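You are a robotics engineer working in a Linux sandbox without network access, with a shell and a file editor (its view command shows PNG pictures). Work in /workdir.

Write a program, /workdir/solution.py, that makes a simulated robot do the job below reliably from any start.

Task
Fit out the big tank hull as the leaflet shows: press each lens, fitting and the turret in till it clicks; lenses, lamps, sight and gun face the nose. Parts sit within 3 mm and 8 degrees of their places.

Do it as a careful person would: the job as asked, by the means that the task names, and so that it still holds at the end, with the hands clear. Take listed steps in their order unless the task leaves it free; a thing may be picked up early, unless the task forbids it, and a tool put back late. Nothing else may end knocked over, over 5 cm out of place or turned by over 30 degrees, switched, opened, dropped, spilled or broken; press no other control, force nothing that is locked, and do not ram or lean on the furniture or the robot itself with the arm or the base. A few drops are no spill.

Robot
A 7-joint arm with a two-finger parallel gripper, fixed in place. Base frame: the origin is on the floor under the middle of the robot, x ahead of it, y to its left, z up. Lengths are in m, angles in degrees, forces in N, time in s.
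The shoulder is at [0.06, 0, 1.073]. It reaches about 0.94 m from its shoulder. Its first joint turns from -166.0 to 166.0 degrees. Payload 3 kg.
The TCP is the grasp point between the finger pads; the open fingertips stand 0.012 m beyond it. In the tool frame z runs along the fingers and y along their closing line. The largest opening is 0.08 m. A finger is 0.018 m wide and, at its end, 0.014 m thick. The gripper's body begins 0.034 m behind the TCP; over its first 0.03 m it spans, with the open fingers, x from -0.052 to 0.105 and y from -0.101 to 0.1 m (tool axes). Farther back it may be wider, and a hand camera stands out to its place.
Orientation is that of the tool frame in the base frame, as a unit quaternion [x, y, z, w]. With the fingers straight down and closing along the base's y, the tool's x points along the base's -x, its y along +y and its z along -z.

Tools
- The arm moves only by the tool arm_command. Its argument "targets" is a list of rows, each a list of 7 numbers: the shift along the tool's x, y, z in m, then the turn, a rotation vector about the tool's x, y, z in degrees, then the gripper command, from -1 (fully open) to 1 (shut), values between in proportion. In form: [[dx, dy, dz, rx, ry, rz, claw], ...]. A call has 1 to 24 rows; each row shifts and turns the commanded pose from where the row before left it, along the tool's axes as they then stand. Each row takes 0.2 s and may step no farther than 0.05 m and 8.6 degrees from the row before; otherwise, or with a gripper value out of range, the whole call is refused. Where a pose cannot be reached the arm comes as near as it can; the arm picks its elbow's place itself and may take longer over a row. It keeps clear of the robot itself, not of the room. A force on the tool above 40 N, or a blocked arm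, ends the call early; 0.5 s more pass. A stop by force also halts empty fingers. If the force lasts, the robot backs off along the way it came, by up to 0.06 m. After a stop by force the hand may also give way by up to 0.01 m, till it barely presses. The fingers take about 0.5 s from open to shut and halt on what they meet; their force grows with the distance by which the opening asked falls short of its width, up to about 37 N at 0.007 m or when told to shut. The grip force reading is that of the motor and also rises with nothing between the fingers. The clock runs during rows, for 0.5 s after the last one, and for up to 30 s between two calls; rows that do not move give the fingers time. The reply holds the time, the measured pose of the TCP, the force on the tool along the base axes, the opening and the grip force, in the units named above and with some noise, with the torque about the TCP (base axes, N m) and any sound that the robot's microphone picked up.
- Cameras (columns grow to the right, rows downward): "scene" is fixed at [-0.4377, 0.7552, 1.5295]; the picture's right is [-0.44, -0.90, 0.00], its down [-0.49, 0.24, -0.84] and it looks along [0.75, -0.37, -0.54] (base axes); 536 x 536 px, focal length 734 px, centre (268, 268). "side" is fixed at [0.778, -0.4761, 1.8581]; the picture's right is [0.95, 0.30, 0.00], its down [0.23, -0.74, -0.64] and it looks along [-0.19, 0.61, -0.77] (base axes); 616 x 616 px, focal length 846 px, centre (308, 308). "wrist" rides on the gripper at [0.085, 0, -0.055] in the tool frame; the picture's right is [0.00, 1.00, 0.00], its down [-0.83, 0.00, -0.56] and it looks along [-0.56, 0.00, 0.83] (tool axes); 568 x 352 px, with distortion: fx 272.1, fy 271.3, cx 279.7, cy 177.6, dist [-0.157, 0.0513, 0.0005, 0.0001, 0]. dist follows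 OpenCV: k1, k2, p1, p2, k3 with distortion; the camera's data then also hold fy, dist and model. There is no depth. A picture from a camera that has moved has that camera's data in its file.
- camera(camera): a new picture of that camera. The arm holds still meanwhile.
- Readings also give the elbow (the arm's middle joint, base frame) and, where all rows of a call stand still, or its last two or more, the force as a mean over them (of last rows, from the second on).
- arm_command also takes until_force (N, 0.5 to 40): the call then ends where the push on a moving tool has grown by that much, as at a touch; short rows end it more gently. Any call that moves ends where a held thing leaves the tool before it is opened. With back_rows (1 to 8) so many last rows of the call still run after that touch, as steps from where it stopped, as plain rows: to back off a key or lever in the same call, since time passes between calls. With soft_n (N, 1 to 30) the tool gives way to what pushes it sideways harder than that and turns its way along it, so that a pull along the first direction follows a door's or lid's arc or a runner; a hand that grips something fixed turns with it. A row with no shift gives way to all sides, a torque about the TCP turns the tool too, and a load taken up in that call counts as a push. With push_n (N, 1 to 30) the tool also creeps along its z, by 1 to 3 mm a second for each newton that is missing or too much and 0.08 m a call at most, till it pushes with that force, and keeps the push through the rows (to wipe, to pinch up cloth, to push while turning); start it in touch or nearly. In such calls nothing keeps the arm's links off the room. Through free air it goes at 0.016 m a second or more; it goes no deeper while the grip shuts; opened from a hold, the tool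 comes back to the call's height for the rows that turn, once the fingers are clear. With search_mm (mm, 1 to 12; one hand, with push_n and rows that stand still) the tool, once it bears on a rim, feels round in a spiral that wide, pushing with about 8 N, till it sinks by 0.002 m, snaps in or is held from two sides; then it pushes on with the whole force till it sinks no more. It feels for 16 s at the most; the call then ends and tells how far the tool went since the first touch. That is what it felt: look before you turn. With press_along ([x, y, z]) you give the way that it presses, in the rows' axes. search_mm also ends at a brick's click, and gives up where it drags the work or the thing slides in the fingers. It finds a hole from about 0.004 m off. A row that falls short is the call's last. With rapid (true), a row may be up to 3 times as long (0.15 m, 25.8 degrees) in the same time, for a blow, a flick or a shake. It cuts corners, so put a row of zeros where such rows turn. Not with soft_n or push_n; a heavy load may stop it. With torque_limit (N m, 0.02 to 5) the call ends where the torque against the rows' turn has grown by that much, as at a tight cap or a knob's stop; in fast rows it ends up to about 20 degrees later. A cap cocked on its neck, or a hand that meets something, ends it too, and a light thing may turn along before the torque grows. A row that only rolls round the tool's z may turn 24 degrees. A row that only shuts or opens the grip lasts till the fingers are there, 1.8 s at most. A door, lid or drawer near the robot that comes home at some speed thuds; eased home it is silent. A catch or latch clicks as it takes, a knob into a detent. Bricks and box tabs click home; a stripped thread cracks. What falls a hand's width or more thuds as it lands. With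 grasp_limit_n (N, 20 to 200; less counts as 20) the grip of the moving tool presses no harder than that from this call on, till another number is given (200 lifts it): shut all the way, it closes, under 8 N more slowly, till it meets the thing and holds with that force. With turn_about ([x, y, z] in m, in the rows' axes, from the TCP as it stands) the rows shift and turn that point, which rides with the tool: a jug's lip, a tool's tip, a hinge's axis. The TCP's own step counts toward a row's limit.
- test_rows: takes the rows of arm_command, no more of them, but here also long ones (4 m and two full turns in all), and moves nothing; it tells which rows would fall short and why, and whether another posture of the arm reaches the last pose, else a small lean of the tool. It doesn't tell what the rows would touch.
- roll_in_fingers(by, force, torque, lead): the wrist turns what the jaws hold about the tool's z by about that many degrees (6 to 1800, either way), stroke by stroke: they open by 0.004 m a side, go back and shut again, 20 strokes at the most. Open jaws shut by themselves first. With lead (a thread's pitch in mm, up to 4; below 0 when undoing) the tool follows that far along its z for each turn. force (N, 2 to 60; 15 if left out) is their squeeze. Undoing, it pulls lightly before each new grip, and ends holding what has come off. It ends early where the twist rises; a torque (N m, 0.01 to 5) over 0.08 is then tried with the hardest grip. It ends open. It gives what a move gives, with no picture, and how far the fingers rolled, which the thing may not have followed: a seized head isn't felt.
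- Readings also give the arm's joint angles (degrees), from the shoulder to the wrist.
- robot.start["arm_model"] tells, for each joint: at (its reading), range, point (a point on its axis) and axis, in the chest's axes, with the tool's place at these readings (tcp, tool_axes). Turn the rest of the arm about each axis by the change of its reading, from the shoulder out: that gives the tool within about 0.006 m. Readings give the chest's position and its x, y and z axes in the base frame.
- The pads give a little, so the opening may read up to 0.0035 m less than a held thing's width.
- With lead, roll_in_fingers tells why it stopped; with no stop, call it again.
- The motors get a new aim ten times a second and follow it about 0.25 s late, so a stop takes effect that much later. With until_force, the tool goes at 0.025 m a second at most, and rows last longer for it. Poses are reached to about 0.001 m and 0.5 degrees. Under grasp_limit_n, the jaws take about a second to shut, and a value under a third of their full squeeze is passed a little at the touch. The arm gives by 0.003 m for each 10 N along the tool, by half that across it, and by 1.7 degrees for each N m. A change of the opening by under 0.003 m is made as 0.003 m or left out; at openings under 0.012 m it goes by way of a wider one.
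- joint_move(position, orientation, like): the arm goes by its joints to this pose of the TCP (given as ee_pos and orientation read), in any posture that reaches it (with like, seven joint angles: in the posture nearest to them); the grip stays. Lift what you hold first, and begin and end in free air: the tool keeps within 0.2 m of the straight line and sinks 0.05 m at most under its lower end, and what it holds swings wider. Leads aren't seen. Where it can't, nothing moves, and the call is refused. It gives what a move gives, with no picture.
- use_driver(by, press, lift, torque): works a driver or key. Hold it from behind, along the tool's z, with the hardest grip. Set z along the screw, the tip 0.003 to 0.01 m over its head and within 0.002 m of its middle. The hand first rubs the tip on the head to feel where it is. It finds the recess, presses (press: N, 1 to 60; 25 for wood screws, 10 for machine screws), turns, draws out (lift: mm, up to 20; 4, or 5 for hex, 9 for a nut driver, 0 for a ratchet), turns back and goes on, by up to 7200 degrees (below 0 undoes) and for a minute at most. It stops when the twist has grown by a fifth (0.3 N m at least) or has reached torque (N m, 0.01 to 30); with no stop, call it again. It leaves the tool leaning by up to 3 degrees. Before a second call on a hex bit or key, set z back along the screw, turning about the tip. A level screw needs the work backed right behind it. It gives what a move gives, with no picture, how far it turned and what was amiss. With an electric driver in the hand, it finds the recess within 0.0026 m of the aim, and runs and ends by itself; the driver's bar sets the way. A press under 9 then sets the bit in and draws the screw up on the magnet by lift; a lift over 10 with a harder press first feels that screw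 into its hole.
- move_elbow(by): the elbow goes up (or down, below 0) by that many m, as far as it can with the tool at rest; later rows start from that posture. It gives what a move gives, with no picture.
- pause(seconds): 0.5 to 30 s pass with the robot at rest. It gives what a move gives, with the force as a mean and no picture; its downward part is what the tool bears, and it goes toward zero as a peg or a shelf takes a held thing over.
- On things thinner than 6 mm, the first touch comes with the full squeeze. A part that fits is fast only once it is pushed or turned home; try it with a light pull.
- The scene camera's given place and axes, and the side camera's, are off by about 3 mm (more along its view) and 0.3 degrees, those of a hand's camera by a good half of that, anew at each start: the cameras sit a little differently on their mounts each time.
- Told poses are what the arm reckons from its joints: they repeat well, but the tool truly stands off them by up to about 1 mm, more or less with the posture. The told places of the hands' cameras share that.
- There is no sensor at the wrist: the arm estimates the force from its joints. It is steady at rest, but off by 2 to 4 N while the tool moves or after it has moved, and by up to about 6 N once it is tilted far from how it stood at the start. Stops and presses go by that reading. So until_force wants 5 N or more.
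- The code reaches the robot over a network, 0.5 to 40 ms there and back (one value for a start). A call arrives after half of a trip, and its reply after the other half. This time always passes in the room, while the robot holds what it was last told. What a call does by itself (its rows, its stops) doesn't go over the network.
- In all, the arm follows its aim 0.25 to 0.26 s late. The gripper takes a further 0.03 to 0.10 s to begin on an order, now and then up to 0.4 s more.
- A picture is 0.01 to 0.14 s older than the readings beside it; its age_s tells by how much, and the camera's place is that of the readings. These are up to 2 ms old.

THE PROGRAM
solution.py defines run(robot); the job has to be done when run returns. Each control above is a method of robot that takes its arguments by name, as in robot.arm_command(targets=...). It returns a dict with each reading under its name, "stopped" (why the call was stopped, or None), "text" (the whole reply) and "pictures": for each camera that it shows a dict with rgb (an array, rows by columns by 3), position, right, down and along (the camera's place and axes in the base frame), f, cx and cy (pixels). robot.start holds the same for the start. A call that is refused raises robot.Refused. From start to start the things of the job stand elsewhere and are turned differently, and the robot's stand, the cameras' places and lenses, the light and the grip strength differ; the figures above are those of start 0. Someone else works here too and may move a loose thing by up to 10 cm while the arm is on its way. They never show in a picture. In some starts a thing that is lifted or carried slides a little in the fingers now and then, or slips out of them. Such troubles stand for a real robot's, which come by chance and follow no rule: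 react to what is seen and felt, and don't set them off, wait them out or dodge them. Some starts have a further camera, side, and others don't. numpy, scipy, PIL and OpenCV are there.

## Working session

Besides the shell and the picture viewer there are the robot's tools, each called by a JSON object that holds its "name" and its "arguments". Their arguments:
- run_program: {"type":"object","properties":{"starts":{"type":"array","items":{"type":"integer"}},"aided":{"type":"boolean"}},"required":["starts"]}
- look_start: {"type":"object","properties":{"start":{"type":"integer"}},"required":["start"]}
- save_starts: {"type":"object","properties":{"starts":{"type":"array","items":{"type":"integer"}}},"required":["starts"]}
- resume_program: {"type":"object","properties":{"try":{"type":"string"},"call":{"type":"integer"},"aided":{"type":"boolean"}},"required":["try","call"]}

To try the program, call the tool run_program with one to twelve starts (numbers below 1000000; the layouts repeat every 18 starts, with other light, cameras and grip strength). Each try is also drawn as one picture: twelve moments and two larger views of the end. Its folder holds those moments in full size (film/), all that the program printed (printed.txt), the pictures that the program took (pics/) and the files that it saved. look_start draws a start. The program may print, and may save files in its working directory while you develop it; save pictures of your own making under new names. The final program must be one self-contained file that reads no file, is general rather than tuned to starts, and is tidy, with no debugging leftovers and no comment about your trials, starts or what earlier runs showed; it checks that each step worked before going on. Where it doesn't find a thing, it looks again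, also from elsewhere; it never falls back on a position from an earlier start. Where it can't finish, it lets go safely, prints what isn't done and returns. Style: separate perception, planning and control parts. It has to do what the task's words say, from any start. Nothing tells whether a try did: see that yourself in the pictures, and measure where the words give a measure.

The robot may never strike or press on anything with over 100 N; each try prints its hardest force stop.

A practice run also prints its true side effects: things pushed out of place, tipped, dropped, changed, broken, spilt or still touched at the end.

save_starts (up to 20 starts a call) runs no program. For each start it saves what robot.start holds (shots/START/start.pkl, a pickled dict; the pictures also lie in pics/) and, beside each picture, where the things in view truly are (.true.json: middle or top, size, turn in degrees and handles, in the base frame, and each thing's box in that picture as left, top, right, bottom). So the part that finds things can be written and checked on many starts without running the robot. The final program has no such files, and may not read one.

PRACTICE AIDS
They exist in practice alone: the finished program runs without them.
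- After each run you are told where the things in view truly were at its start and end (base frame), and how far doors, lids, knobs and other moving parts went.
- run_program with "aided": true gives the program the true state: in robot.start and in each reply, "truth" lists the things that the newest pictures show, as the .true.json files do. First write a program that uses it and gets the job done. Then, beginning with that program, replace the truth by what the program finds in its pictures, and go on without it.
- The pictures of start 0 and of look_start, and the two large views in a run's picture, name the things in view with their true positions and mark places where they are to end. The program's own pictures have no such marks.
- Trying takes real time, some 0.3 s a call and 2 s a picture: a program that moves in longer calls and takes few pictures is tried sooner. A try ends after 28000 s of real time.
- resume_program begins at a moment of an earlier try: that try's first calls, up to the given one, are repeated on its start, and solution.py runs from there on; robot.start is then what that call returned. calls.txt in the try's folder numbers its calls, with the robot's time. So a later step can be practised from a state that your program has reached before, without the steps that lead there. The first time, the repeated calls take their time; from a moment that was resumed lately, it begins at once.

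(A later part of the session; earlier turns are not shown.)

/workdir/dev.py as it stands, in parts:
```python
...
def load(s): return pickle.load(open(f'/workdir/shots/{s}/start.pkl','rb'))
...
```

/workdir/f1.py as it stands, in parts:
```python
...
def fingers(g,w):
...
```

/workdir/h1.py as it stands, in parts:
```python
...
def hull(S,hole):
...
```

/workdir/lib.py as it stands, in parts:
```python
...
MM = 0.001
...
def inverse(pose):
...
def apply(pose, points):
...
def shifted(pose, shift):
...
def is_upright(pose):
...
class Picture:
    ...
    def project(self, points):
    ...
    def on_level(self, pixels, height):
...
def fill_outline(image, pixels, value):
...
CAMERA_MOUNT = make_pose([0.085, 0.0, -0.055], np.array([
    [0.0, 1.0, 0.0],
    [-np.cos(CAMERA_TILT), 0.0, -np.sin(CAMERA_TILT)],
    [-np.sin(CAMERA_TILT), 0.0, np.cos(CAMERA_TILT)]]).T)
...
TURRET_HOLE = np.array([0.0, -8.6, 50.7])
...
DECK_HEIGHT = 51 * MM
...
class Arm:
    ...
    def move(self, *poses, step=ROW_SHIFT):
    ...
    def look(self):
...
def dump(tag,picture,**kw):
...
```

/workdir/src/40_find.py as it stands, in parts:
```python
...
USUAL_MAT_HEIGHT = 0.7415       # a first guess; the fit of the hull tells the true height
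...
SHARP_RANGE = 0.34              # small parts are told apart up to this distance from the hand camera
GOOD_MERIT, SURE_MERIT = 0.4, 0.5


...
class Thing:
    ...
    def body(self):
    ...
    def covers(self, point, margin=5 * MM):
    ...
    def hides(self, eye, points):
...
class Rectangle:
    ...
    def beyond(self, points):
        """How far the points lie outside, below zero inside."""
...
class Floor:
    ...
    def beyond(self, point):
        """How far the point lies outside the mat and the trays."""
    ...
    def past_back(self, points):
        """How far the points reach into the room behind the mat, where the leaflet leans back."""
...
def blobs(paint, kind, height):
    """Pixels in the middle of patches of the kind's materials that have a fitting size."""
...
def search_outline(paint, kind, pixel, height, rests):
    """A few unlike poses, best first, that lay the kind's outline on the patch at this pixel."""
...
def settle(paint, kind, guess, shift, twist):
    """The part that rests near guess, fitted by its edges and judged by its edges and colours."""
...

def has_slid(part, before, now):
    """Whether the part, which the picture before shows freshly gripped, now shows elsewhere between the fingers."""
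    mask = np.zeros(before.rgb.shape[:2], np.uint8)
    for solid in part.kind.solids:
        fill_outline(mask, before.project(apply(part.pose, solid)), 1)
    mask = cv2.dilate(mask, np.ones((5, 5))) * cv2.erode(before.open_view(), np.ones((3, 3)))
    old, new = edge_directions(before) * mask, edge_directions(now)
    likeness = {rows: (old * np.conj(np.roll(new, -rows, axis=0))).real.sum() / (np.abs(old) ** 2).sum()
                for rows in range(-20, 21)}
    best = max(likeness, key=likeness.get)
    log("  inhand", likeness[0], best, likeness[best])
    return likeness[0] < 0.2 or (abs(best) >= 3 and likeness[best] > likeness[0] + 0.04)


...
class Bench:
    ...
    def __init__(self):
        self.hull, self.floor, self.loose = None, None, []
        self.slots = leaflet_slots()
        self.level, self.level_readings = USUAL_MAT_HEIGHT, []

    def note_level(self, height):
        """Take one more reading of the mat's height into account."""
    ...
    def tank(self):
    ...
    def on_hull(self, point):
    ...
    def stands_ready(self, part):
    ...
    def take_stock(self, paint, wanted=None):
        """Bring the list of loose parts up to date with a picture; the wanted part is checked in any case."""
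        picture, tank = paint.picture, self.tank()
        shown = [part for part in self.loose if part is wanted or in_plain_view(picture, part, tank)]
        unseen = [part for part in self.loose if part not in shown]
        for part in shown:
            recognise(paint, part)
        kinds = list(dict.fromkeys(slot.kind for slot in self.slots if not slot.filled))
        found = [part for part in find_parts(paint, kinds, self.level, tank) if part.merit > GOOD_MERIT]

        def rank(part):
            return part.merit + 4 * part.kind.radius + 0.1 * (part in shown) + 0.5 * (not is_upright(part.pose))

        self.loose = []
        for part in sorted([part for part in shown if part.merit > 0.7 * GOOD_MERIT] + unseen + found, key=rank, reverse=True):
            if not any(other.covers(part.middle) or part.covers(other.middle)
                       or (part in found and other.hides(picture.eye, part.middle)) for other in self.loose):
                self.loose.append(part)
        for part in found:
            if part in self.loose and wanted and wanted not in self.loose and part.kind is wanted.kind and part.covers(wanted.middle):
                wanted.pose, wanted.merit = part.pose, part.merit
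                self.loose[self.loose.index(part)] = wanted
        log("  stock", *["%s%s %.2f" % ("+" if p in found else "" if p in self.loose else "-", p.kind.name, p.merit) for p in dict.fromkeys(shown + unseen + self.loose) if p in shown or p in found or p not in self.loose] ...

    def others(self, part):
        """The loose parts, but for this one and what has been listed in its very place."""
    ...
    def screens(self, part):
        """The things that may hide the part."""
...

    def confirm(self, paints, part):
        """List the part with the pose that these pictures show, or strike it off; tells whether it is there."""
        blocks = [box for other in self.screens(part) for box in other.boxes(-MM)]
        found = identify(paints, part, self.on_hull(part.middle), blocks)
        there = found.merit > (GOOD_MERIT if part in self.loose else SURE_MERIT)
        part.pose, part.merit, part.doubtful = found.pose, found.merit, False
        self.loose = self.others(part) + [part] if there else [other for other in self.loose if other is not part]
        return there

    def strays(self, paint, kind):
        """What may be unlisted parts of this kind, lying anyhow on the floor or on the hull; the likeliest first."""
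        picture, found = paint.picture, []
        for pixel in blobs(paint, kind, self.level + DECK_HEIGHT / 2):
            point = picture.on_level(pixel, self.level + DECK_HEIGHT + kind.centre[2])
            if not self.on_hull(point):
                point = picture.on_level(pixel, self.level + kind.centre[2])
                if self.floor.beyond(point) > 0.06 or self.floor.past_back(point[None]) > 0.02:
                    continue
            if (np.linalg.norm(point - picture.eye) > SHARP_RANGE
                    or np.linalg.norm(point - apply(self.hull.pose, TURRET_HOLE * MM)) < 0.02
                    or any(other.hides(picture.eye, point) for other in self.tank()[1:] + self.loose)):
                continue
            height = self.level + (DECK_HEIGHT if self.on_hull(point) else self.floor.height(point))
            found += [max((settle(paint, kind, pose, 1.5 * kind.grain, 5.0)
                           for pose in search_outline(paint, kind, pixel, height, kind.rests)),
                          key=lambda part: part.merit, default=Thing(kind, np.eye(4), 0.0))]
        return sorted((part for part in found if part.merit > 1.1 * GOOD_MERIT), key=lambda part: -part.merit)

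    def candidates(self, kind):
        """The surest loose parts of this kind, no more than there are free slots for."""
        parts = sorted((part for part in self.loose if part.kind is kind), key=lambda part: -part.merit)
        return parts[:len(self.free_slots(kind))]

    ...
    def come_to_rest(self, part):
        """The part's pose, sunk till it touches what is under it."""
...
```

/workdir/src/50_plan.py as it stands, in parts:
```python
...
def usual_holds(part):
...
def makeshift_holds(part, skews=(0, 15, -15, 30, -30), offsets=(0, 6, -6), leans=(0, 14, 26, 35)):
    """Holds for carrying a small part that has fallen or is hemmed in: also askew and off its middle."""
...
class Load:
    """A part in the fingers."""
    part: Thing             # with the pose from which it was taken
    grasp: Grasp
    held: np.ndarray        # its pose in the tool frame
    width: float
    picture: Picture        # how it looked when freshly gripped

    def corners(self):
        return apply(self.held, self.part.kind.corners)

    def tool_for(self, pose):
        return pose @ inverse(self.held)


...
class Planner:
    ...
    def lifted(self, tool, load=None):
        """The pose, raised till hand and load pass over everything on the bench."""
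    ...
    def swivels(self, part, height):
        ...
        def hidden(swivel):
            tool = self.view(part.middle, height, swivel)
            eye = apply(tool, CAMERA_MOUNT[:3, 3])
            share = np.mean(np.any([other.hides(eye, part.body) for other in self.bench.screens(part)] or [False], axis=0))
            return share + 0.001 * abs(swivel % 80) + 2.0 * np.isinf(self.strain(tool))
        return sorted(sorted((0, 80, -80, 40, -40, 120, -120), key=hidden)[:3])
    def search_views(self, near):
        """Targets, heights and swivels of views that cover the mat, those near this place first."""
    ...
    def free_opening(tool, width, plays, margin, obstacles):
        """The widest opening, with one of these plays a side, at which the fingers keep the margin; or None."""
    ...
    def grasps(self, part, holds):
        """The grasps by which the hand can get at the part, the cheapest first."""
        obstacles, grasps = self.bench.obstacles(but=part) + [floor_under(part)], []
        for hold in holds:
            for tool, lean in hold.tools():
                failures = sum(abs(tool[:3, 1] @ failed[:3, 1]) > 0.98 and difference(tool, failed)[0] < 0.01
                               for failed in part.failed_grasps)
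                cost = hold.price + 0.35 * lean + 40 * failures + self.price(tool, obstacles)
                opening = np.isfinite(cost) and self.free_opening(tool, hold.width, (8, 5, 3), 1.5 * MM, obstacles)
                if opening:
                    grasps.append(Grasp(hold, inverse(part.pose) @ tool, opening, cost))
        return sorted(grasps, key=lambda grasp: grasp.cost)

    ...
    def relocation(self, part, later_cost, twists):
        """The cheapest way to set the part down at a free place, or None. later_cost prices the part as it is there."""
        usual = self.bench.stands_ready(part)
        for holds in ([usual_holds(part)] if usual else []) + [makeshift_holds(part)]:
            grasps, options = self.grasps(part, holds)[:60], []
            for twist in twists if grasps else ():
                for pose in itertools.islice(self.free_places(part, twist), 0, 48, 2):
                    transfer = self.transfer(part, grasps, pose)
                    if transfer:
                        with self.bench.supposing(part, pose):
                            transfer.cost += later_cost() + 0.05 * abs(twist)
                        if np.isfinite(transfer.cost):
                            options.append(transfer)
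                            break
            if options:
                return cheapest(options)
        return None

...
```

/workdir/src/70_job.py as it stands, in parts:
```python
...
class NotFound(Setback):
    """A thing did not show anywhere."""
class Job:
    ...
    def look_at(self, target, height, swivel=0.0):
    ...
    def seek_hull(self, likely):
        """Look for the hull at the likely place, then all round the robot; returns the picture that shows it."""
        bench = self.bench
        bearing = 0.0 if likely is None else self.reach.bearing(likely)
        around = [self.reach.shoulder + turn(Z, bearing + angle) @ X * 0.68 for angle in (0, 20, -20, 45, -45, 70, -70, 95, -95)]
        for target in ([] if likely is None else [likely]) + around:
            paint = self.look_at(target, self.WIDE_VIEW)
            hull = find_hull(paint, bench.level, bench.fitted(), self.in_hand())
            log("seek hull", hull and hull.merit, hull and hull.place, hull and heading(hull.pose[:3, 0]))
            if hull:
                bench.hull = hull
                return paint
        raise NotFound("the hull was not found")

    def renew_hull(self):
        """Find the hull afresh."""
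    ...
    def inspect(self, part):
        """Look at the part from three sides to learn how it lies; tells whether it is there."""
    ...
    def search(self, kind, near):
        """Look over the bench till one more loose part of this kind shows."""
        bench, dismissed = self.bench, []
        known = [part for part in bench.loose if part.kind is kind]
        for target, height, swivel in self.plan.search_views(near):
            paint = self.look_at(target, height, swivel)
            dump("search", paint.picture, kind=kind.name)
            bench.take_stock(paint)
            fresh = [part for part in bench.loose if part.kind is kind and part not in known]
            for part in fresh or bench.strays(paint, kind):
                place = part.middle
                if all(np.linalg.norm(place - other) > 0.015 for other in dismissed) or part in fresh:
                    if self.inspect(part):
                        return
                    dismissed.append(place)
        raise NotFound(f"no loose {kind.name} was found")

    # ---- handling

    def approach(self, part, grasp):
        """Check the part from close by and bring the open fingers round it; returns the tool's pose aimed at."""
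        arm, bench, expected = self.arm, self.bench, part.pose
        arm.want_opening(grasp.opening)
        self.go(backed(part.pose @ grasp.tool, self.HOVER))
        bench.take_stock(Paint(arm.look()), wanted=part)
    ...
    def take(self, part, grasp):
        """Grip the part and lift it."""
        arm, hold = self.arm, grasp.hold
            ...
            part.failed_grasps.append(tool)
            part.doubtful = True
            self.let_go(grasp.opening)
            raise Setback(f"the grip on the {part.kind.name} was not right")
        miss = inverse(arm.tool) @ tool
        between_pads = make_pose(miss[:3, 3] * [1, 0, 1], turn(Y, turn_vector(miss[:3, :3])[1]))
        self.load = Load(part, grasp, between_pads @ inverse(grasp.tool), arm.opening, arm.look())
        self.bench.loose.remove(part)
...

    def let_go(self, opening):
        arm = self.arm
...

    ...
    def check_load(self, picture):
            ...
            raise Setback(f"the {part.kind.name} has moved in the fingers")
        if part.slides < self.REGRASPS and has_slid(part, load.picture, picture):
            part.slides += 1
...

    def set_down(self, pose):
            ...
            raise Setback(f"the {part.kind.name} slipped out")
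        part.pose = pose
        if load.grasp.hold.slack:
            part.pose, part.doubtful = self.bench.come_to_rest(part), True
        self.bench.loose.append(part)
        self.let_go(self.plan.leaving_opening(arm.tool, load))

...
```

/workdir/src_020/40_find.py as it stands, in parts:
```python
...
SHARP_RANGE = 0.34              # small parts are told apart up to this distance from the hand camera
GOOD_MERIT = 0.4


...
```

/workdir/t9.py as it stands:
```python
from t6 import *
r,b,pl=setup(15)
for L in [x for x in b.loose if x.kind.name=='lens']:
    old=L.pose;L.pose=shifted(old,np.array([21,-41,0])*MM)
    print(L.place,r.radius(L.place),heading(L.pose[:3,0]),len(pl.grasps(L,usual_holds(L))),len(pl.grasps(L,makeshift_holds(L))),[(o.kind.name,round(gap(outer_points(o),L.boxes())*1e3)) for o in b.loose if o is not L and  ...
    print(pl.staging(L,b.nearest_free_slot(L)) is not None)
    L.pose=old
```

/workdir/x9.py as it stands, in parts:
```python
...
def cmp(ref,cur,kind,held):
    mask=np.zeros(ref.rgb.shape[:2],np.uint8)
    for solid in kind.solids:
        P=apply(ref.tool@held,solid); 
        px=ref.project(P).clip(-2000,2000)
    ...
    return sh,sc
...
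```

View /workdir/v/a6.png

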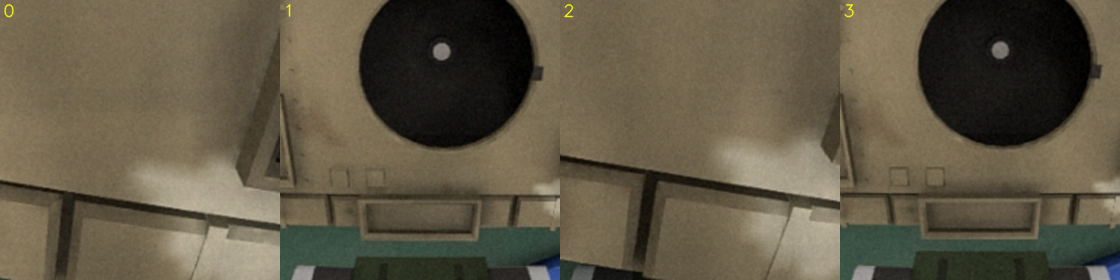

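```bash
cd /workdir && python - <<'E'
def sub(f,a,b,n=1):
    s=open(f).read(); assert s.count(a)>=1,(f,a); open(f,'w').write(s.replace(a,b,n))
def cut(f,a,b,new):
    s=open(f).read(); i=s.index(a); j=s.index(b,i) if b else len(s); open(f,'w').write(s[:i]+new+s[j:])
f='src/40_find.py'
sub(f,'GOOD_MERIT, SURE_MERIT = 0.4, 0.5\n','GOOD_MERIT = 0.4\n')
sub(f,'found.merit > (GOOD_MERIT if part in self.loose else SURE_MERIT)','found.merit > 1.1 * GOOD_MERIT')
sub(f,'''def has_slid(part, before, now):
    """Whether the part, which the picture before shows freshly gripped, now shows elsewhere between the fingers."""''','''def has_slid(kind, held, before, now):
    """Whether the part, which the picture before shows at the pose held, now shows elsewhere between the fingers."""''')
sub(f,'''    for solid in part.kind.solids:
        fill_outline(mask, before.project(apply(part.pose, solid)), 1)''','''    for solid in kind.solids:
        fill_outline(mask, before.project(apply(before.tool @ held, solid)), 1)''')
sub(f,'''        self.level, self.level_readings = USUAL_MAT_HEIGHT, []
''','''        self.level, self.level_readings = USUAL_MAT_HEIGHT, []
        self.dismissed = []     # what was taken for a part, but is none
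''')
sub(f,'''if part.merit > GOOD_MERIT]

        def rank''','''if self.plausible(part)]

        def rank''')
cut(f,'    def strays(','    def candidates(','''    def dismiss(self, part):
        self.loose = [other for other in self.loose if other is not part]
        self.dismissed.append(Thing(part.kind, part.pose))

    def plausible(self, part):
        """Whether a part that one picture seems to show is worth believing in."""
        in_hull = self.hull.covers(part.middle) and not self.on_hull(part.middle)
        in_hole = np.linalg.norm(part.middle - apply(self.hull.pose, TURRET_HOLE * MM)) < 0.02
        return (part.merit > GOOD_MERIT and not in_hull and not in_hole
                and not any(other.kind is part.kind and other.covers(part.middle, MM) for other in self.dismissed))

    def bed_height(self, picture, pixel, kind):
        """The height of the turret, deck or floor on which a part at this pixel would lie; None off the work."""
        for bed in [thing for thing in self.tank() if thing.kind.name in ("hull", "turret")][::-1]:
            height = bed.body[:, 2].max()
            if bed.covers(picture.on_level(pixel, height + kind.centre[2]) - kind.centre[2] * Z, 2 * MM):
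                return height
        point = picture.on_level(pixel, self.level + kind.centre[2])
        if self.floor.beyond(point) > 0.06 or self.floor.past_back(point[None]) > 0.02:
            return None
        return self.level + self.floor.height(point)

    def strays(self, paint, kind):
        """What may be unlisted parts of this kind, lying anyhow on the floor or on the tank; the likeliest first."""
        picture, found = paint.picture, []
        for pixel in blobs(paint, kind, self.level + DECK_HEIGHT / 2):
            height = self.bed_height(picture, pixel, kind)
            if height is None:
                continue
            point = picture.on_level(pixel, height + kind.centre[2])
            if (np.linalg.norm(point - picture.eye) < SHARP_RANGE
                    and not any(other.hides(picture.eye, point) for other in self.tank()[1:] + self.loose)):
                found += [settle(paint, kind, pose, 1.5 * kind.grain, 5.0)
                          for pose in search_outline(paint, kind, pixel, height, kind.rests)]
        return sorted((part for part in found if part.merit > 1.1 * GOOD_MERIT), key=lambda part: -part.merit)

''')
sub(f,'''        self.loose = self.others(part) + [part] if there else [other for other in self.loose if other is not part]
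        return there
''','''        if there:
            self.loose = self.others(part) + [part]
        return there
''')
sub(f,'''        part.pose, part.merit, part.doubtful = found.pose, found.merit, False
        if there:
''','''        if there:
            part.pose, part.merit, part.doubtful = found.pose, found.merit, False
''')
sub(f,'''            self.loose = self.others(part) + [part]
        return there
''','''            self.loose = self.others(part) + [part]
        else:
            self.dismiss(part)
        return there
''')
f='src/70_job.py'
cut(f,'        bench, dismissed = self.bench, []','    # ---- handling','''        bench = self.bench
        known = [part for part in bench.loose if part.kind is kind]
        for target, height, swivel in self.plan.search_views(near):
            paint = self.look_at(target, height, swivel)
            dump("search", paint.picture, kind=kind.name)
            bench.take_stock(paint)
            fresh = [part for part in bench.loose if part.kind is kind and part not in known]
            if any(bench.plausible(part) and self.inspect(part) for part in fresh or bench.strays(paint, kind)):
                return
        bench.dismissed.clear()
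        raise NotFound(f"no loose {kind.name} was found")

''')
sub(f,'''            part.doubtful = True
            self.let_go(grasp.opening)
''','''            part.doubtful = True
            if arm.opening < 1.5 * MM:
                self.bench.dismiss(part)
                self.last_seen[part.kind] = part.middle
            self.let_go(grasp.opening)
''')
cut(f,'        self.load = Load(part, grasp','    def let_go(','''        self.load = load = Load(part, grasp, between_pads @ inverse(grasp.tool), arm.opening)
        self.bench.loose.remove(part)
        if self.bench.share_hidden(part, apply(arm.tool, arm.mount[:3, 3])) == 0:
            load.picture = arm.look()
        arm.move(shifted(arm.tool, 0.012 * Z), step=6 * MM)
        if load.picture is None:
            arm.move(self.plan.lifted(arm.tool, load))
            load.picture = arm.look()
        dump("gripped", load.picture, kind=part.kind.name, held=load.held)

''')
sub(f,'has_slid(part, load.picture, picture)','load.picture and has_slid(part.kind, load.held, load.picture, picture)')
sub(f,'''        part.pose = pose
        if load.grasp.hold.slack:
            part.pose, part.doubtful = self.bench.come_to_rest(part), True
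''','''        part.doubtful |= load.grasp.hold.slack > 0 or not self.bench.stands_ready(part)
        part.pose = pose
        part.pose = self.bench.come_to_rest(part)
''')
sub(f,'''        part.pose = pose
        part.pose = self.bench.come_to_rest(part)
''','''        part.pose = self.bench.come_to_rest(Thing(part.kind, pose))
''')
f='src/40_find.py'
sub(f,'''    def confirm(''','''    def share_hidden(self, part, eye):
        return float(np.any([other.hides(eye, part.body) for other in self.screens(part)] or [False], axis=0).mean())

    def confirm(''')
f='src/50_plan.py'
sub(f,'''            eye = apply(tool, CAMERA_MOUNT[:3, 3])
            share = np.mean(np.any([other.hides(eye, part.body) for other in self.bench.screens(part)] or [False], axis=0))
''','''            share = self.bench.share_hidden(part, apply(tool, CAMERA_MOUNT[:3, 3]))
''')
sub(f,'picture: Picture        # how it looked when freshly gripped','picture: Picture = None     # how it looked when freshly gripped')
sub(f,'''        usual = self.bench.stands_ready(part)
        for holds in ([usual_holds(part)] if usual else []) + [makeshift_holds(part)]:''','''        for holds in (usual_holds(part) if is_upright(part.pose) else [], makeshift_holds(part)):''')
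sub(f,'''                opening = np.isfinite(cost) and self.free_opening(tool, hold.width, (8, 5, 3), 1.5 * MM, obstacles)
                if opening:
''','''                if np.isinf(cost):
                    continue
                opening = self.free_opening(tool, hold.width, (8, 5, 3), 1.5 * MM, obstacles)
                if not opening and hold.slack:
                    opening, cost = self.free_opening(tool, hold.width, (3, 2), 0.3 * MM, obstacles), cost + 50
                if opening:
''')
E
./build.sh h_slip.py; python t9.py
```

```text
[0.48 0.38 0.75] 0.5649106123981033 -19.999999999999996 0 169 [] [242, -12] 0.06854037088300302
True
[0.69 0.13 0.75] 0.6389522673877918 -46.99999999999999 15 312 [('lamp', 7)] [-23, 282] 0.12231391770767322
True
```

{"name": "run_program", "arguments": {"starts": [110,102,103,105,107,100]}}

```text
start 110: the program ran to its end; ended at 566 s after 482 calls; force stops 0; side effects: none; picture: runs/023_start110/film.png
truly, at the start (base frame, m): big tank hull middle [0.26, 0.604, 0.769], turned 10.0 degrees; foil lens block middle [0.07, 0.523, 0.752], turned 5.0 degrees; foil lens block middle [0.46, 0.489, 0.752], turned 0.0 degrees; model headlamp middle [-0.005, 0.521, 0.753], turned -7.0 degrees; model headlamp middle [0.52, 0.495, 0.753], turned 16.0 degrees; big stowage locker middle [0.069, 0.603, 0.752], turned 4.0 degrees; big stowage locker middle [0.448, 0.558, 0.752], turned 2.0 degrees; engine grille middle [-0.016, 0.601, 0.752], turned -4.0 degrees; engine grille middle [0.449, 0.634, 0.752], turned 10.0 degrees; model fuel drum middle [0.062, 0.688, 0.756], turned 7.0 degrees; model fuel drum middle [0.444, 0.701, 0.756], turned 1.0 degrees; big gun turret middle [0.562, 0.632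, 0.767], turned 6.0 degrees; foil gun sight middle [0.585, 0.498, 0.753], turned 1.0 degrees; round cupola middle [-0.018, 0.686, 0.751], turned 1.0 degrees; blue kitting tray middle [0.514, 0.6, 0.747], turned 6.0 degrees
truly, at the end (base frame, m): big tank hull middle [0.26, 0.602, 0.769], turned 10.0 degrees; foil lens block middle [0.245, 0.54, 0.8], turned 11.0 degrees; foil lens block middle [0.296, 0.549, 0.8], turned 11.0 degrees; model headlamp middle [0.23, 0.509, 0.8], turned 10.0 degrees; model headlamp middle [0.321, 0.525, 0.8], turned 10.0 degrees; big stowage locker middle [0.211, 0.591, 0.801], turned 10.0 degrees; big stowage locker middle [0.31, 0.609, 0.801], turned 10.0 degrees; engine grille middle [0.228, 0.655, 0.8], turned 10.0 degrees; engine grille middle [0.271, 0.663, 0.8], turned 10.0 degrees; model fuel drum middle [0.221, 0.699, 0.797], turned 10.0 degrees; model fuel drum middle [0.263, 0.707, 0.797], turned 10.0 degrees; big gun turret middle [0.27, 0.545, 0.804], turned 10.0 degrees; foil gun sight middle [0.253, 0.58, 0.827], turned 10.0 degrees; round cupola middle [0.27, 0.608, 0.825], turned -57.0 degrees; leaflet middle [0.234, 0.857, 0.883], turned 2.0 degrees; blue kitting tray middle [0.024, 0.606, 0.747], turned 1.0 degrees
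missing: []

start 102: the program ran to its end; ended at 806 s after 629 calls; force stops 0; side effects: none; picture: runs/023_start102/film.png
truly, at the start (base frame, m): big tank hull middle [0.612, 0.403, 0.769], turned -61.0 degrees; foil lens block middle [0.399, 0.435, 0.752], turned -33.0 degrees; foil lens block middle [0.65, 0.179, 0.752], turned -53.0 degrees; model headlamp middle [0.339, 0.48, 0.753], turned -45.0 degrees; model headlamp middle [0.691, 0.135, 0.753], turned -37.0 degrees; big stowage locker middle [0.447, 0.499, 0.752], turned -34.0 degrees; big stowage locker middle [0.697, 0.231, 0.752], turned -51.0 degrees; engine grille middle [0.379, 0.55, 0.752], turned -42.0 degrees; engine grille middle [0.757, 0.277, 0.752], turned -43.0 degrees; model fuel drum middle [0.494, 0.57, 0.756], turned -31.0 degrees; model fuel drum middle [0.808, 0.322, 0.756], turned -52.0 degrees; big gun turret middle [0.825, 0.186, 0.767], turned -47.0 degrees; foil gun sight middle [0.734, 0.086, 0.753], turned -52.0 degrees; round cupola middle [0.43, 0.618, 0.751], turned -37.0 degrees
truly, at the end (base frame, m): big tank hull middle [0.611, 0.403, 0.769], turned -61.0 degrees; foil lens block middle [0.547, 0.397, 0.8], turned -61.0 degrees; foil lens block middle [0.573, 0.352, 0.8], turned -60.0 degrees; model headlamp middle [0.513, 0.401, 0.8], turned -61.0 degrees; model headlamp middle [0.558, 0.321, 0.8], turned -61.0 degrees; big stowage locker middle [0.584, 0.446, 0.801], turned -61.0 degrees; big stowage locker middle [0.634, 0.358, 0.801], turned -61.0 degrees; engine grille middle [0.651, 0.45, 0.8], turned -61.0 degrees; engine grille middle [0.672, 0.412, 0.8], turned 119.0 degrees; model fuel drum middle [0.69, 0.471, 0.797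], turned 119.0 degrees; model fuel drum middle [0.711, 0.435, 0.797], turned -61.0 degrees; big gun turret middle [0.56, 0.374, 0.804], turned -61.0 degrees; foil gun sight middle [0.588, 0.403, 0.827], turned -61.0 degrees; round cupola middle [0.492, 0.547, 0.751], turned 36.0 degrees; leaflet middle [0.796, 0.554, 0.883], turned -45.0 degrees; blue kitting tray middle [0.414, 0.53, 0.747], turned -37.0 degrees
missing: ['cupola']

start 103: the program ran to its end; ended at 806 s after 549 calls; force stops 0; side effects: none; picture: runs/023_start103/film.png
truly, at the start (base frame, m): big tank hull middle [0.636, 0.348, 0.769], turned 124.0 degrees; foil lens block middle [0.406, 0.448, 0.752], turned -57.0 degrees; foil lens block middle [0.698, 0.172, 0.752], turned -66.0 degrees; model headlamp middle [0.37, 0.513, 0.753], turned -69.0 degrees; model headlamp middle [0.728, 0.12, 0.753], turned -50.0 degrees; big stowage locker middle [0.476, 0.487, 0.752], turned -58.0 degrees; big stowage locker middle [0.756, 0.211, 0.752], turned -64.0 degrees; engine grille middle [0.435, 0.561, 0.752], turned -66.0 degrees; engine grille middle [0.825, 0.242, 0.752], turned -56.0 degrees; model fuel drum middle [0.548, 0.533, 0.756], turned -55.0 degrees; model fuel drum middle [0.884, 0.275, 0.756], turned -65.0 degrees; big gun turret middle [0.87, 0.139, 0.767], turned -60.0 degrees; foil gun sight middle [0.758, 0.062, 0.753], turned -65.0 degrees; round cupola middle [0.509, 0.603, 0.751], turned -61.0 degrees
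truly, at the end (base frame, m): big tank hull middle [0.636, 0.349, 0.769], turned 124.0 degrees; foil lens block middle [0.406, 0.449, 0.752], turned -57.0 degrees; foil lens block middle [0.712, 0.299, 0.748], turned 32.0 degrees; model headlamp middle [0.681, 0.435, 0.8], turned 124.0 degrees; model headlamp middle [0.733, 0.359, 0.8], turned 124.0 degrees; big stowage locker middle [0.609, 0.392, 0.801], turned -55.0 degrees; big stowage locker middle [0.665, 0.308, 0.801], turned -56.0 degrees; engine grille middle [0.575, 0.334, 0.8], turned -56.0 degrees; engine grille middle [0.6, 0.298, 0.8], turned -56.0 degrees; model fuel drum middle [0.539, 0.308, 0.797], turned -56.0 degrees; model fuel drum middle [0.562, 0.274, 0.797], turned 123.0 degrees; big gun turret middle [0.683, 0.381, 0.804], turned 124.0 degrees; foil gun sight middle [0.658, 0.351, 0.827], turned 124.0 degrees; round cupola middle [0.626, 0.356, 0.825], turned -71.0 degrees; leaflet middle [0.826, 0.543, 0.883], turned -45.0 degrees; blue kitting tray middle [0.458, 0.53, 0.747], turned -61.0 degrees
missing: ['lens', 'lens']

start 105: the program ran to its end; ended at 735 s after 535 calls; force stops 0; side effects: none; picture: runs/023_start105/film.png
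truly, at the start (base frame, m): big tank hull middle [0.616, 0.327, 0.769], turned 136.0 degrees; foil lens block middle [0.457, 0.421, 0.752], turned -20.0 degrees; foil lens block middle [0.665, 0.169, 0.752], turned -47.0 degrees; model headlamp middle [0.388, 0.451, 0.753], turned -32.0 degrees; model headlamp middle [0.711, 0.13, 0.753], turned -31.0 degrees; big stowage locker middle [0.489, 0.494, 0.752], turned -21.0 degrees; big stowage locker middle [0.707, 0.226, 0.752], turned -45.0 degrees; engine grille middle [0.412, 0.528, 0.752], turned -29.0 degrees; engine grille middle [0.762, 0.277, 0.752], turned -37.0 degrees; model fuel drum middle [0.519, 0.574, 0.756], turned -18.0 degrees; model fuel drum middle [0.808, 0.328, 0.756], turned -46.0 degrees; big gun turret middle [0.838, 0.195, 0.767], turned -41.0 degrees; foil gun sight middle [0.758, 0.086, 0.753], turned -46.0 degrees; round cupola middle [0.446, 0.606, 0.751], turned -24.0 degrees; blue kitting tray middle [0.45, 0.517, 0.747], turned -24.0 degrees
truly, at the end (base frame, m): big tank hull middle [0.616, 0.327, 0.769], turned 136.0 degrees; foil lens block middle [0.638, 0.386, 0.8], turned 136.0 degrees; foil lens block middle [0.676, 0.35, 0.8], turned 136.0 degrees; model headlamp middle [0.644, 0.42, 0.8], turned 136.0 degrees; model headlamp middle [0.71, 0.356, 0.8], turned 135.0 degrees; big stowage locker middle [0.582, 0.363, 0.801], turned -44.0 degrees; big stowage locker middle [0.654, 0.293, 0.801], turned -45.0 degrees; engine grille middle [0.412, 0.528, 0.752], turned -29.0 degrees; engine grille middle [0.673, 0.269, 0.748], turned -41.0 degrees; model fuel drum middle [0.529, 0.268, 0.797], turned -44.0 degrees; model fuel drum middle [0.559, 0.238, 0.797], turned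 -44.0 degrees; big gun turret middle [0.656, 0.368, 0.804], turned 136.0 degrees; foil gun sight middle [0.638, 0.333, 0.827], turned 135.0 degrees; round cupola middle [0.606, 0.331, 0.825], turned -21.0 degrees; blue kitting tray middle [0.783, 0.207, 0.747], turned -41.0 degrees; blue kitting tray middle [0.45, 0.517, 0.747], turned -24.0 degrees
missing: ['grille', 'grille']

start 107: the program ran to its end; ended at 1042 s after 679 calls; force stops 0; side effects: none; picture: runs/023_start107/film.png
truly, at the start (base frame, m): big tank hull middle [0.623, 0.342, 0.769], turned -41.0 degrees; foil lens block middle [0.444, 0.389, 0.752], turned -45.0 degrees; foil lens block middle [0.68, 0.156, 0.752], turned -45.0 degrees; model headlamp middle [0.395, 0.446, 0.753], turned -57.0 degrees; model headlamp middle [0.726, 0.118, 0.753], turned -29.0 degrees; big stowage locker middle [0.504, 0.441, 0.752], turned -46.0 degrees; big stowage locker middle [0.72, 0.214, 0.752], turned -43.0 degrees; engine grille middle [0.449, 0.505, 0.752], turned -54.0 degrees; engine grille middle [0.774, 0.267, 0.752], turned -35.0 degrees; model fuel drum middle [0.565, 0.5, 0.756], turned -43.0 degrees; model fuel drum middle [0.818, 0.318, 0.756], turned -44.0 degrees; big gun turret middle [0.852, 0.186, 0.767], turned -39.0 degrees; foil gun sight middle [0.775, 0.075, 0.753], turned -44.0 degrees; round cupola middle [0.513, 0.561, 0.751], turned -49.0 degrees; blue kitting tray middle [0.479, 0.478, 0.747], turned -49.0 degrees
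truly, at the end (base frame, m): big tank hull middle [0.622, 0.341, 0.769], turned -41.0 degrees; foil lens block middle [0.43, 0.44, 0.75], turned -47.0 degrees; foil lens block middle [0.603, 0.28, 0.8], turned -40.0 degrees; model headlamp middle [0.53, 0.306, 0.8], turned -41.0 degrees; model headlamp middle [0.599, 0.246, 0.8], turned -41.0 degrees; big stowage locker middle [0.583, 0.372, 0.802], turned 139.0 degrees; big stowage locker middle [0.658, 0.306, 0.801], turned -41.0 degrees; engine grille middle [0.643, 0.399, 0.8], turned -41.0 degrees; engine grille middle [0.676, 0.37, 0.8], turned -41.0 degrees; model fuel drum middle [0.674, 0.432, 0.797], turned 139.0 degrees; model fuel drum middle [0.705, 0.404, 0.797], turned -41.0 degrees; big gun turret middle [0.584, 0.297, 0.804], turned -41.0 degrees; foil gun sight middle [0.6, 0.333, 0.827], turned -41.0 degrees; round cupola middle [0.633, 0.337, 0.825], turned -47.0 degrees; blue kitting tray middle [0.48, 0.479, 0.747], turned -49.0 degrees; blue kitting tray middle [0.797, 0.197, 0.747], turned -39.0 degrees
missing: ['lens']

start 100: the program ran to its end; ended at 601 s after 492 calls; force stops 0; side effects: none; picture: runs/023_start100/film.png
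truly, at the start (base frame, m): big tank hull middle [0.669, 0.305, 0.769], turned 149.0 degrees; foil lens block middle [0.463, 0.387, 0.752], turned -35.0 degrees; foil lens block middle [0.7, 0.066, 0.752], turned -51.0 degrees; model headlamp middle [0.405, 0.434, 0.753], turned -47.0 degrees; model headlamp middle [0.742, 0.023, 0.753], turned -35.0 degrees; big stowage locker middle [0.513, 0.449, 0.752], turned -36.0 degrees; big stowage locker middle [0.746, 0.119, 0.752], turned -49.0 degrees; engine grille middle [0.447, 0.503, 0.752], turned -44.0 degrees; engine grille middle [0.804, 0.166, 0.752], turned -41.0 degrees; model fuel drum middle [0.563, 0.519, 0.756], turned -33.0 degrees; model fuel drum middle [0.854, 0.213, 0.756], turned -50.0 degrees; big gun turret middle [0.874, 0.078, 0.767], turned -45.0 degrees; foil gun sight middle [0.786, -0.025, 0.753], turned -50.0 degrees; round cupola middle [0.501, 0.569, 0.751], turned -39.0 degrees; blue kitting tray middle [0.481, 0.481, 0.747], turned -39.0 degrees
truly, at the end (base frame, m): big tank hull middle [0.668, 0.305, 0.769], turned 148.0 degrees; foil lens block middle [0.677, 0.368, 0.8], turned 149.0 degrees; foil lens block middle [0.721, 0.341, 0.8], turned 148.0 degrees; model headlamp middle [0.675, 0.403, 0.8], turned 148.0 degrees; model headlamp middle [0.753, 0.354, 0.8], turned 147.0 degrees; big stowage locker middle [0.627, 0.334, 0.801], turned -32.0 degrees; big stowage locker middle [0.712, 0.281, 0.801], turned -32.0 degrees; engine grille middle [0.619, 0.268, 0.8], turned -31.0 degrees; engine grille middle [0.656, 0.245, 0.8], turned -32.0 degrees; model fuel drum middle [0.596, 0.229, 0.797], turned -32.0 degrees; model fuel drum middle [0.632, 0.207, 0.797], turned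 -32.0 degrees; big gun turret middle [0.699, 0.355, 0.804], turned 149.0 degrees; foil gun sight middle [0.688, 0.316, 0.827], turned 148.0 degrees; round cupola middle [0.657, 0.307, 0.825], turned -81.0 degrees; leaflet middle [0.826, 0.472, 0.883], turned -45.0 degrees; blue kitting tray middle [0.481, 0.481, 0.747], turned -39.0 degrees
missing: []
```

```bash
cd /workdir && ls && wc -l src/*.py && python summ.py 023 | head -150
```

```text
Z.npy
a1.py
a2.py
a3.py
a4.py
a4a.txt
a4b.txt
a5.py
a6.py
ba.py
build.sh
c1.py
c2.py
c3.py
cal4.pkl
cal6_3.pkl
cal6_6.pkl
dev.py
devlog.py
dl.py
ds.py
err.py
f1.py
h1.py
h2.py
h3.py
h_drop.py
h_slip.py
hz.py
l1.py
layouts.pkl
lib.py
log.txt
m1.py
o1.py
p1.py
pfit.py
pics
pstat.py
rp.py
runs
shots
slides.py
solution.py
src
src_019
src_020
start0
summ.py
t1.py
t2.py
t3.py
t4.py
t4.txt
t5.py
t6.py
t7.py
t8.py
t8a.txt
t8b.txt
t9.py
v
x1.py
x2.py
x3.py
x4.py
x5.py
x6.py
x7.py
x8.py
x9.py
xlib.py
    79 src/10_geometry.py
   248 src/20_edges.py
   113 src/25_colours.py
   274 src/30_kit.py
   474 src/40_find.py
   421 src/50_plan.py
   113 src/60_arm.py
   322 src/70_job.py
  2044 total
start100 z741.3 | len staging | lam staging | 
   DROP locker | loc SETBACK the locker has moved in the fingers | loc LOST at [570.3 391.4 789.6] | I loc T 0.85 z1.000 | 
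   DROP grille | gri SETBACK the grille has moved in the fingers | gri LOST at [534.2 385.2 788.8] | I gri T 0.875 z1.000 | 
   DROP drum | dru SETBACK the drum has moved in the fingers | dru LOST at [580.1 373.6 794.1] | I dru T 0.838 z1.000 | tur staging | sig staging | sig ! None thud | 
   DROP sight | sig SETBACK the sight has moved in the fingers | sig LOST at [736.8 145.5 801.5] | I sig T 0.699 z1.000 | sig SETBACK the sight was not where it had been | sig SETBACK the sight was not where it had been
start102 z741.6 | 
   DROP locker | loc SETBACK the locker has moved in the fingers | loc LOST at [515.7 473.2 789.3] | I loc T 0.853 z1.000 | loc staging | I loc T 0.849 z1.000 | 
   DROP grille | gri SETBACK the grille has moved in the fingers | gri LOST at [714.5 344.9 788.9] | I gri T 0.768 z1.000 | 
   DROP drum | dru SETBACK the drum has moved in the fingers | dru LOST at [592.6 520.9 793.1] | I dru T 0.747 z1.000 | dru staging | 
   DROP cupola | cup SETBACK the cupola has moved in the fingers | cup LOST at [524.4 506.6 793.8] | cup SETBACK no grasp suits the cupola | I cup F 0.121 z1.000 | I cup T 0.527 z-0.022 | cup staging | cup SETBACK the cupola needs another grasp | cup SETBACK no grasp suits the cupola | I cup T 0.513 z-0.072 | cup F F33 (-0.0 0.6 3.2) | cup THUMB cupola False [0.5 -0.3 7.0] | cup SETBACK no grasp suits the cupola | I cup T 0.496 z0.957 | cup SETBACK no grasp suits the cupola | I cup T 0.523 z0.959 | cup SETBACK no grasp suits the cupola | I cup T 0.583 z-0.130 | cup SETBACK no grasp suits the cupola | I cup T 0.468 z0.979 | cup SETBACK no grasp suits the cupola | I cup T 0.57 z-0.033 | cup SETBACK no grasp suits the cupola | I cup T 0.539 z-0.102 | cup staging | cup SETBACK the grip on the cupola was not right | I cup T 0.648 z-0.029 | cup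 staging | I cup T 0.736 z-0.000 | cup staging | I cup T 0.608 z0.000 | cup staging | I cup T 0.695 z1.000
start103 z741.0 | 
   DROP lens | len SETBACK the lens has moved in the fingers | len LOST at [698.8 265.0 781.5] | I len T 0.556 z1.000 | len SETBACK the lens was not where it had been | I len T 0.545 z1.000 | len SETBACK the lens was not where it had been | I len T 0.523 z1.000 | len SETBACK the lens was not where it had been | I len T 0.53 z1.000 | len SETBACK the lens was not where it had been | I len T 0.515 z1.000 | len SETBACK the lens was not where it had been | I len T 0.512 z1.000 | len SETBACK the lens was not where it had been | I len T 0.548 z1.000 | len SETBACK the lens was not where it had been | I len T 0.528 z1.000 | len SETBACK the lens was not where it had been | I len T 0.52 z1.000 | len SETBACK the lens was not where it had been | I len T 0.568 z1.000 | len SETBACK the lens was not where it had been | I len T 0.569 z1.000 | len SETBACK the lens was not where it had been | I len T 0.525 z1.000 | len SETBACK the lens was not where it had been | I len T 0.575 z1.000 | len SETBACK the lens was not where it had been | I len T 0.555 z1.000 | len SETBACK the lens was not where it had been | 
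   DROP locker | loc SETBACK the locker has moved in the fingers | loc LOST at [711.3 259.1 788.6] | I loc T 0.945 z1.000 | 
   DROP grille | gri SETBACK the grille has moved in the fingers | gri LOST at [506.1 447.5 788.4] | I gri T 0.784 z1.000 | dru hull 0.629 197 [-1.284 0.360 -0.555] z 741.1 | dru hull 0.619 197 [-1.300 0.363 -0.569] z 741.1 | tur staging | tur hull 0.575 221 [0.407 0.605 0.356] z 741.2 | tur hull 0.575 221 [0.411 0.615 0.369] z 741.2 | 
   DROP cupola | cup SETBACK the cupola has moved in the fingers | cup LOST at [567.6 479.3 793.7] | I cup T 0.777 z1.000
start105 z741.2 | 
   DROP locker | loc SETBACK the locker has moved in the fingers | loc LOST at [680.6 259.2 789.5] | I loc T 0.845 z1.000 | 
   DROP grille | gri SETBACK the grille has moved in the fingers | gri LOST at [677.0 273.4 788.6] | I gri T 0.811 z1.000 | gri SETBACK the grille was not where it had been | I gri T 0.798 z1.000 | gri SETBACK the grille was not where it had been | I gri T 0.776 z1.000 | gri SETBACK the grille was not where it had been | I gri T 0.741 z1.000 | gri SETBACK the grille was not where it had been | I gri T 0.772 z1.000 | gri SETBACK the grille was not where it had been | I gri T 0.8 z1.000 | gri SETBACK the grille was not where it had been | I gri T 0.824 z1.000 | gri SETBACK the grille was not where it had been | I gri T 0.739 z1.000 | gri SETBACK the grille was not where it had been | I gri T 0.809 z1.000 | gri SETBACK the grille was not where it had been | I gri T 0.823 z1.000 | gri SETBACK the grille was not where it had been | I gri T 0.821 z1.000 | gri SETBACK the grille was not where it had been | I gri T 0.785 z1.000 | gri SETBACK the grille was not where it had been | I gri T 0.784 z1.000 | gri SETBACK the grille was not where it had been | I gri T 0.807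 z1.000 | gri SETBACK the grille was not where it had been | 
   DROP drum | dru SETBACK the drum has moved in the fingers | dru LOST at [683.4 283.1 793.6] | I dru T 0.76 z1.000 | dru staging | I dru T 0.686 z1.000 | sig ! None thud | 
   DROP sight | sig SETBACK the sight has moved in the fingers | sig LOST at [698.0 209.5 801.1] | I sig T 0.684 z1.000
start107 z741.5 | 
   DROP lens | len SETBACK the lens has moved in the fingers | len LOST at [504.7 352.8 789.4] | I len T 0.674 z-0.510 | len staging | I len T 0.731 z-0.510 | len staging | I len T 0.611 z-0.510 | len staging | I len T 0.501 z-0.510 | len staging | I len F 0.125 z0.634 | I len F 0.757 z0.000 | I len F 0.457 z-1.000 | I len F 0.542 z1.000 | len SETBACK no loose lens was found | 
   DROP locker | loc SETBACK the locker has moved in the fingers | loc LOST at [543.7 408.6 789.4] | I loc T 0.705 z0.000 | loc staging | I loc T 0.702 z1.000 | loc F F31 (0.2 -0.4 0.0) | loc THUMB locker False [-0.481 0.204 1.172] | dru inhand [0.256, -6.0, 0.576] | dru SETBACK the drum has slid in the fingers | tur hull 0.604 164 [-0.517 -0.957 0.863] z 742.1 | tur hull 0.61 164 [-0.566 -0.978 0.907] z 742.1 | 
   DROP cupola | cup SETBACK the cupola has moved in the fingers | cup LOST at [573.1 449.9 793.7] | I cup T 0.75 z1.000 | 
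   DROP sight | sig SETBACK the sight has moved in the fingers | sig LOST at [688.0 205.5 801.5] | I sig T 0.612 z1.000 | sig staging | I sig T 0.69 z1.000
start110 z741.1 | 
   DROP locker | loc SETBACK the locker has moved in the fingers | loc LOST at [379.1 584.1 789.2] | I loc T 0.884 z1.000 | loc staging | I loc T 0.783 z1.000 | 
   DROP drum | dru SETBACK the drum has moved in the fingers | dru LOST at [141.9 694.7 793.7] | I dru T 0.809 z1.000 | cup ! None thud | 
   DROP cupola | cup SETBACK the cupola has moved in the fingers | cup LOST at [126.5 647.3 794.2] | I cup T 0.72 z1.000 | cup staging | I cup T 0.758 z1.000 | cup T F18 (-0.2 -0.4 -1.7) | 
   DROP sight | sig SETBACK the sight has moved in the fingers | sig LOST at [419.2 539.4 801.2] | I sig T 0.697 z1.000 | sig staging
```

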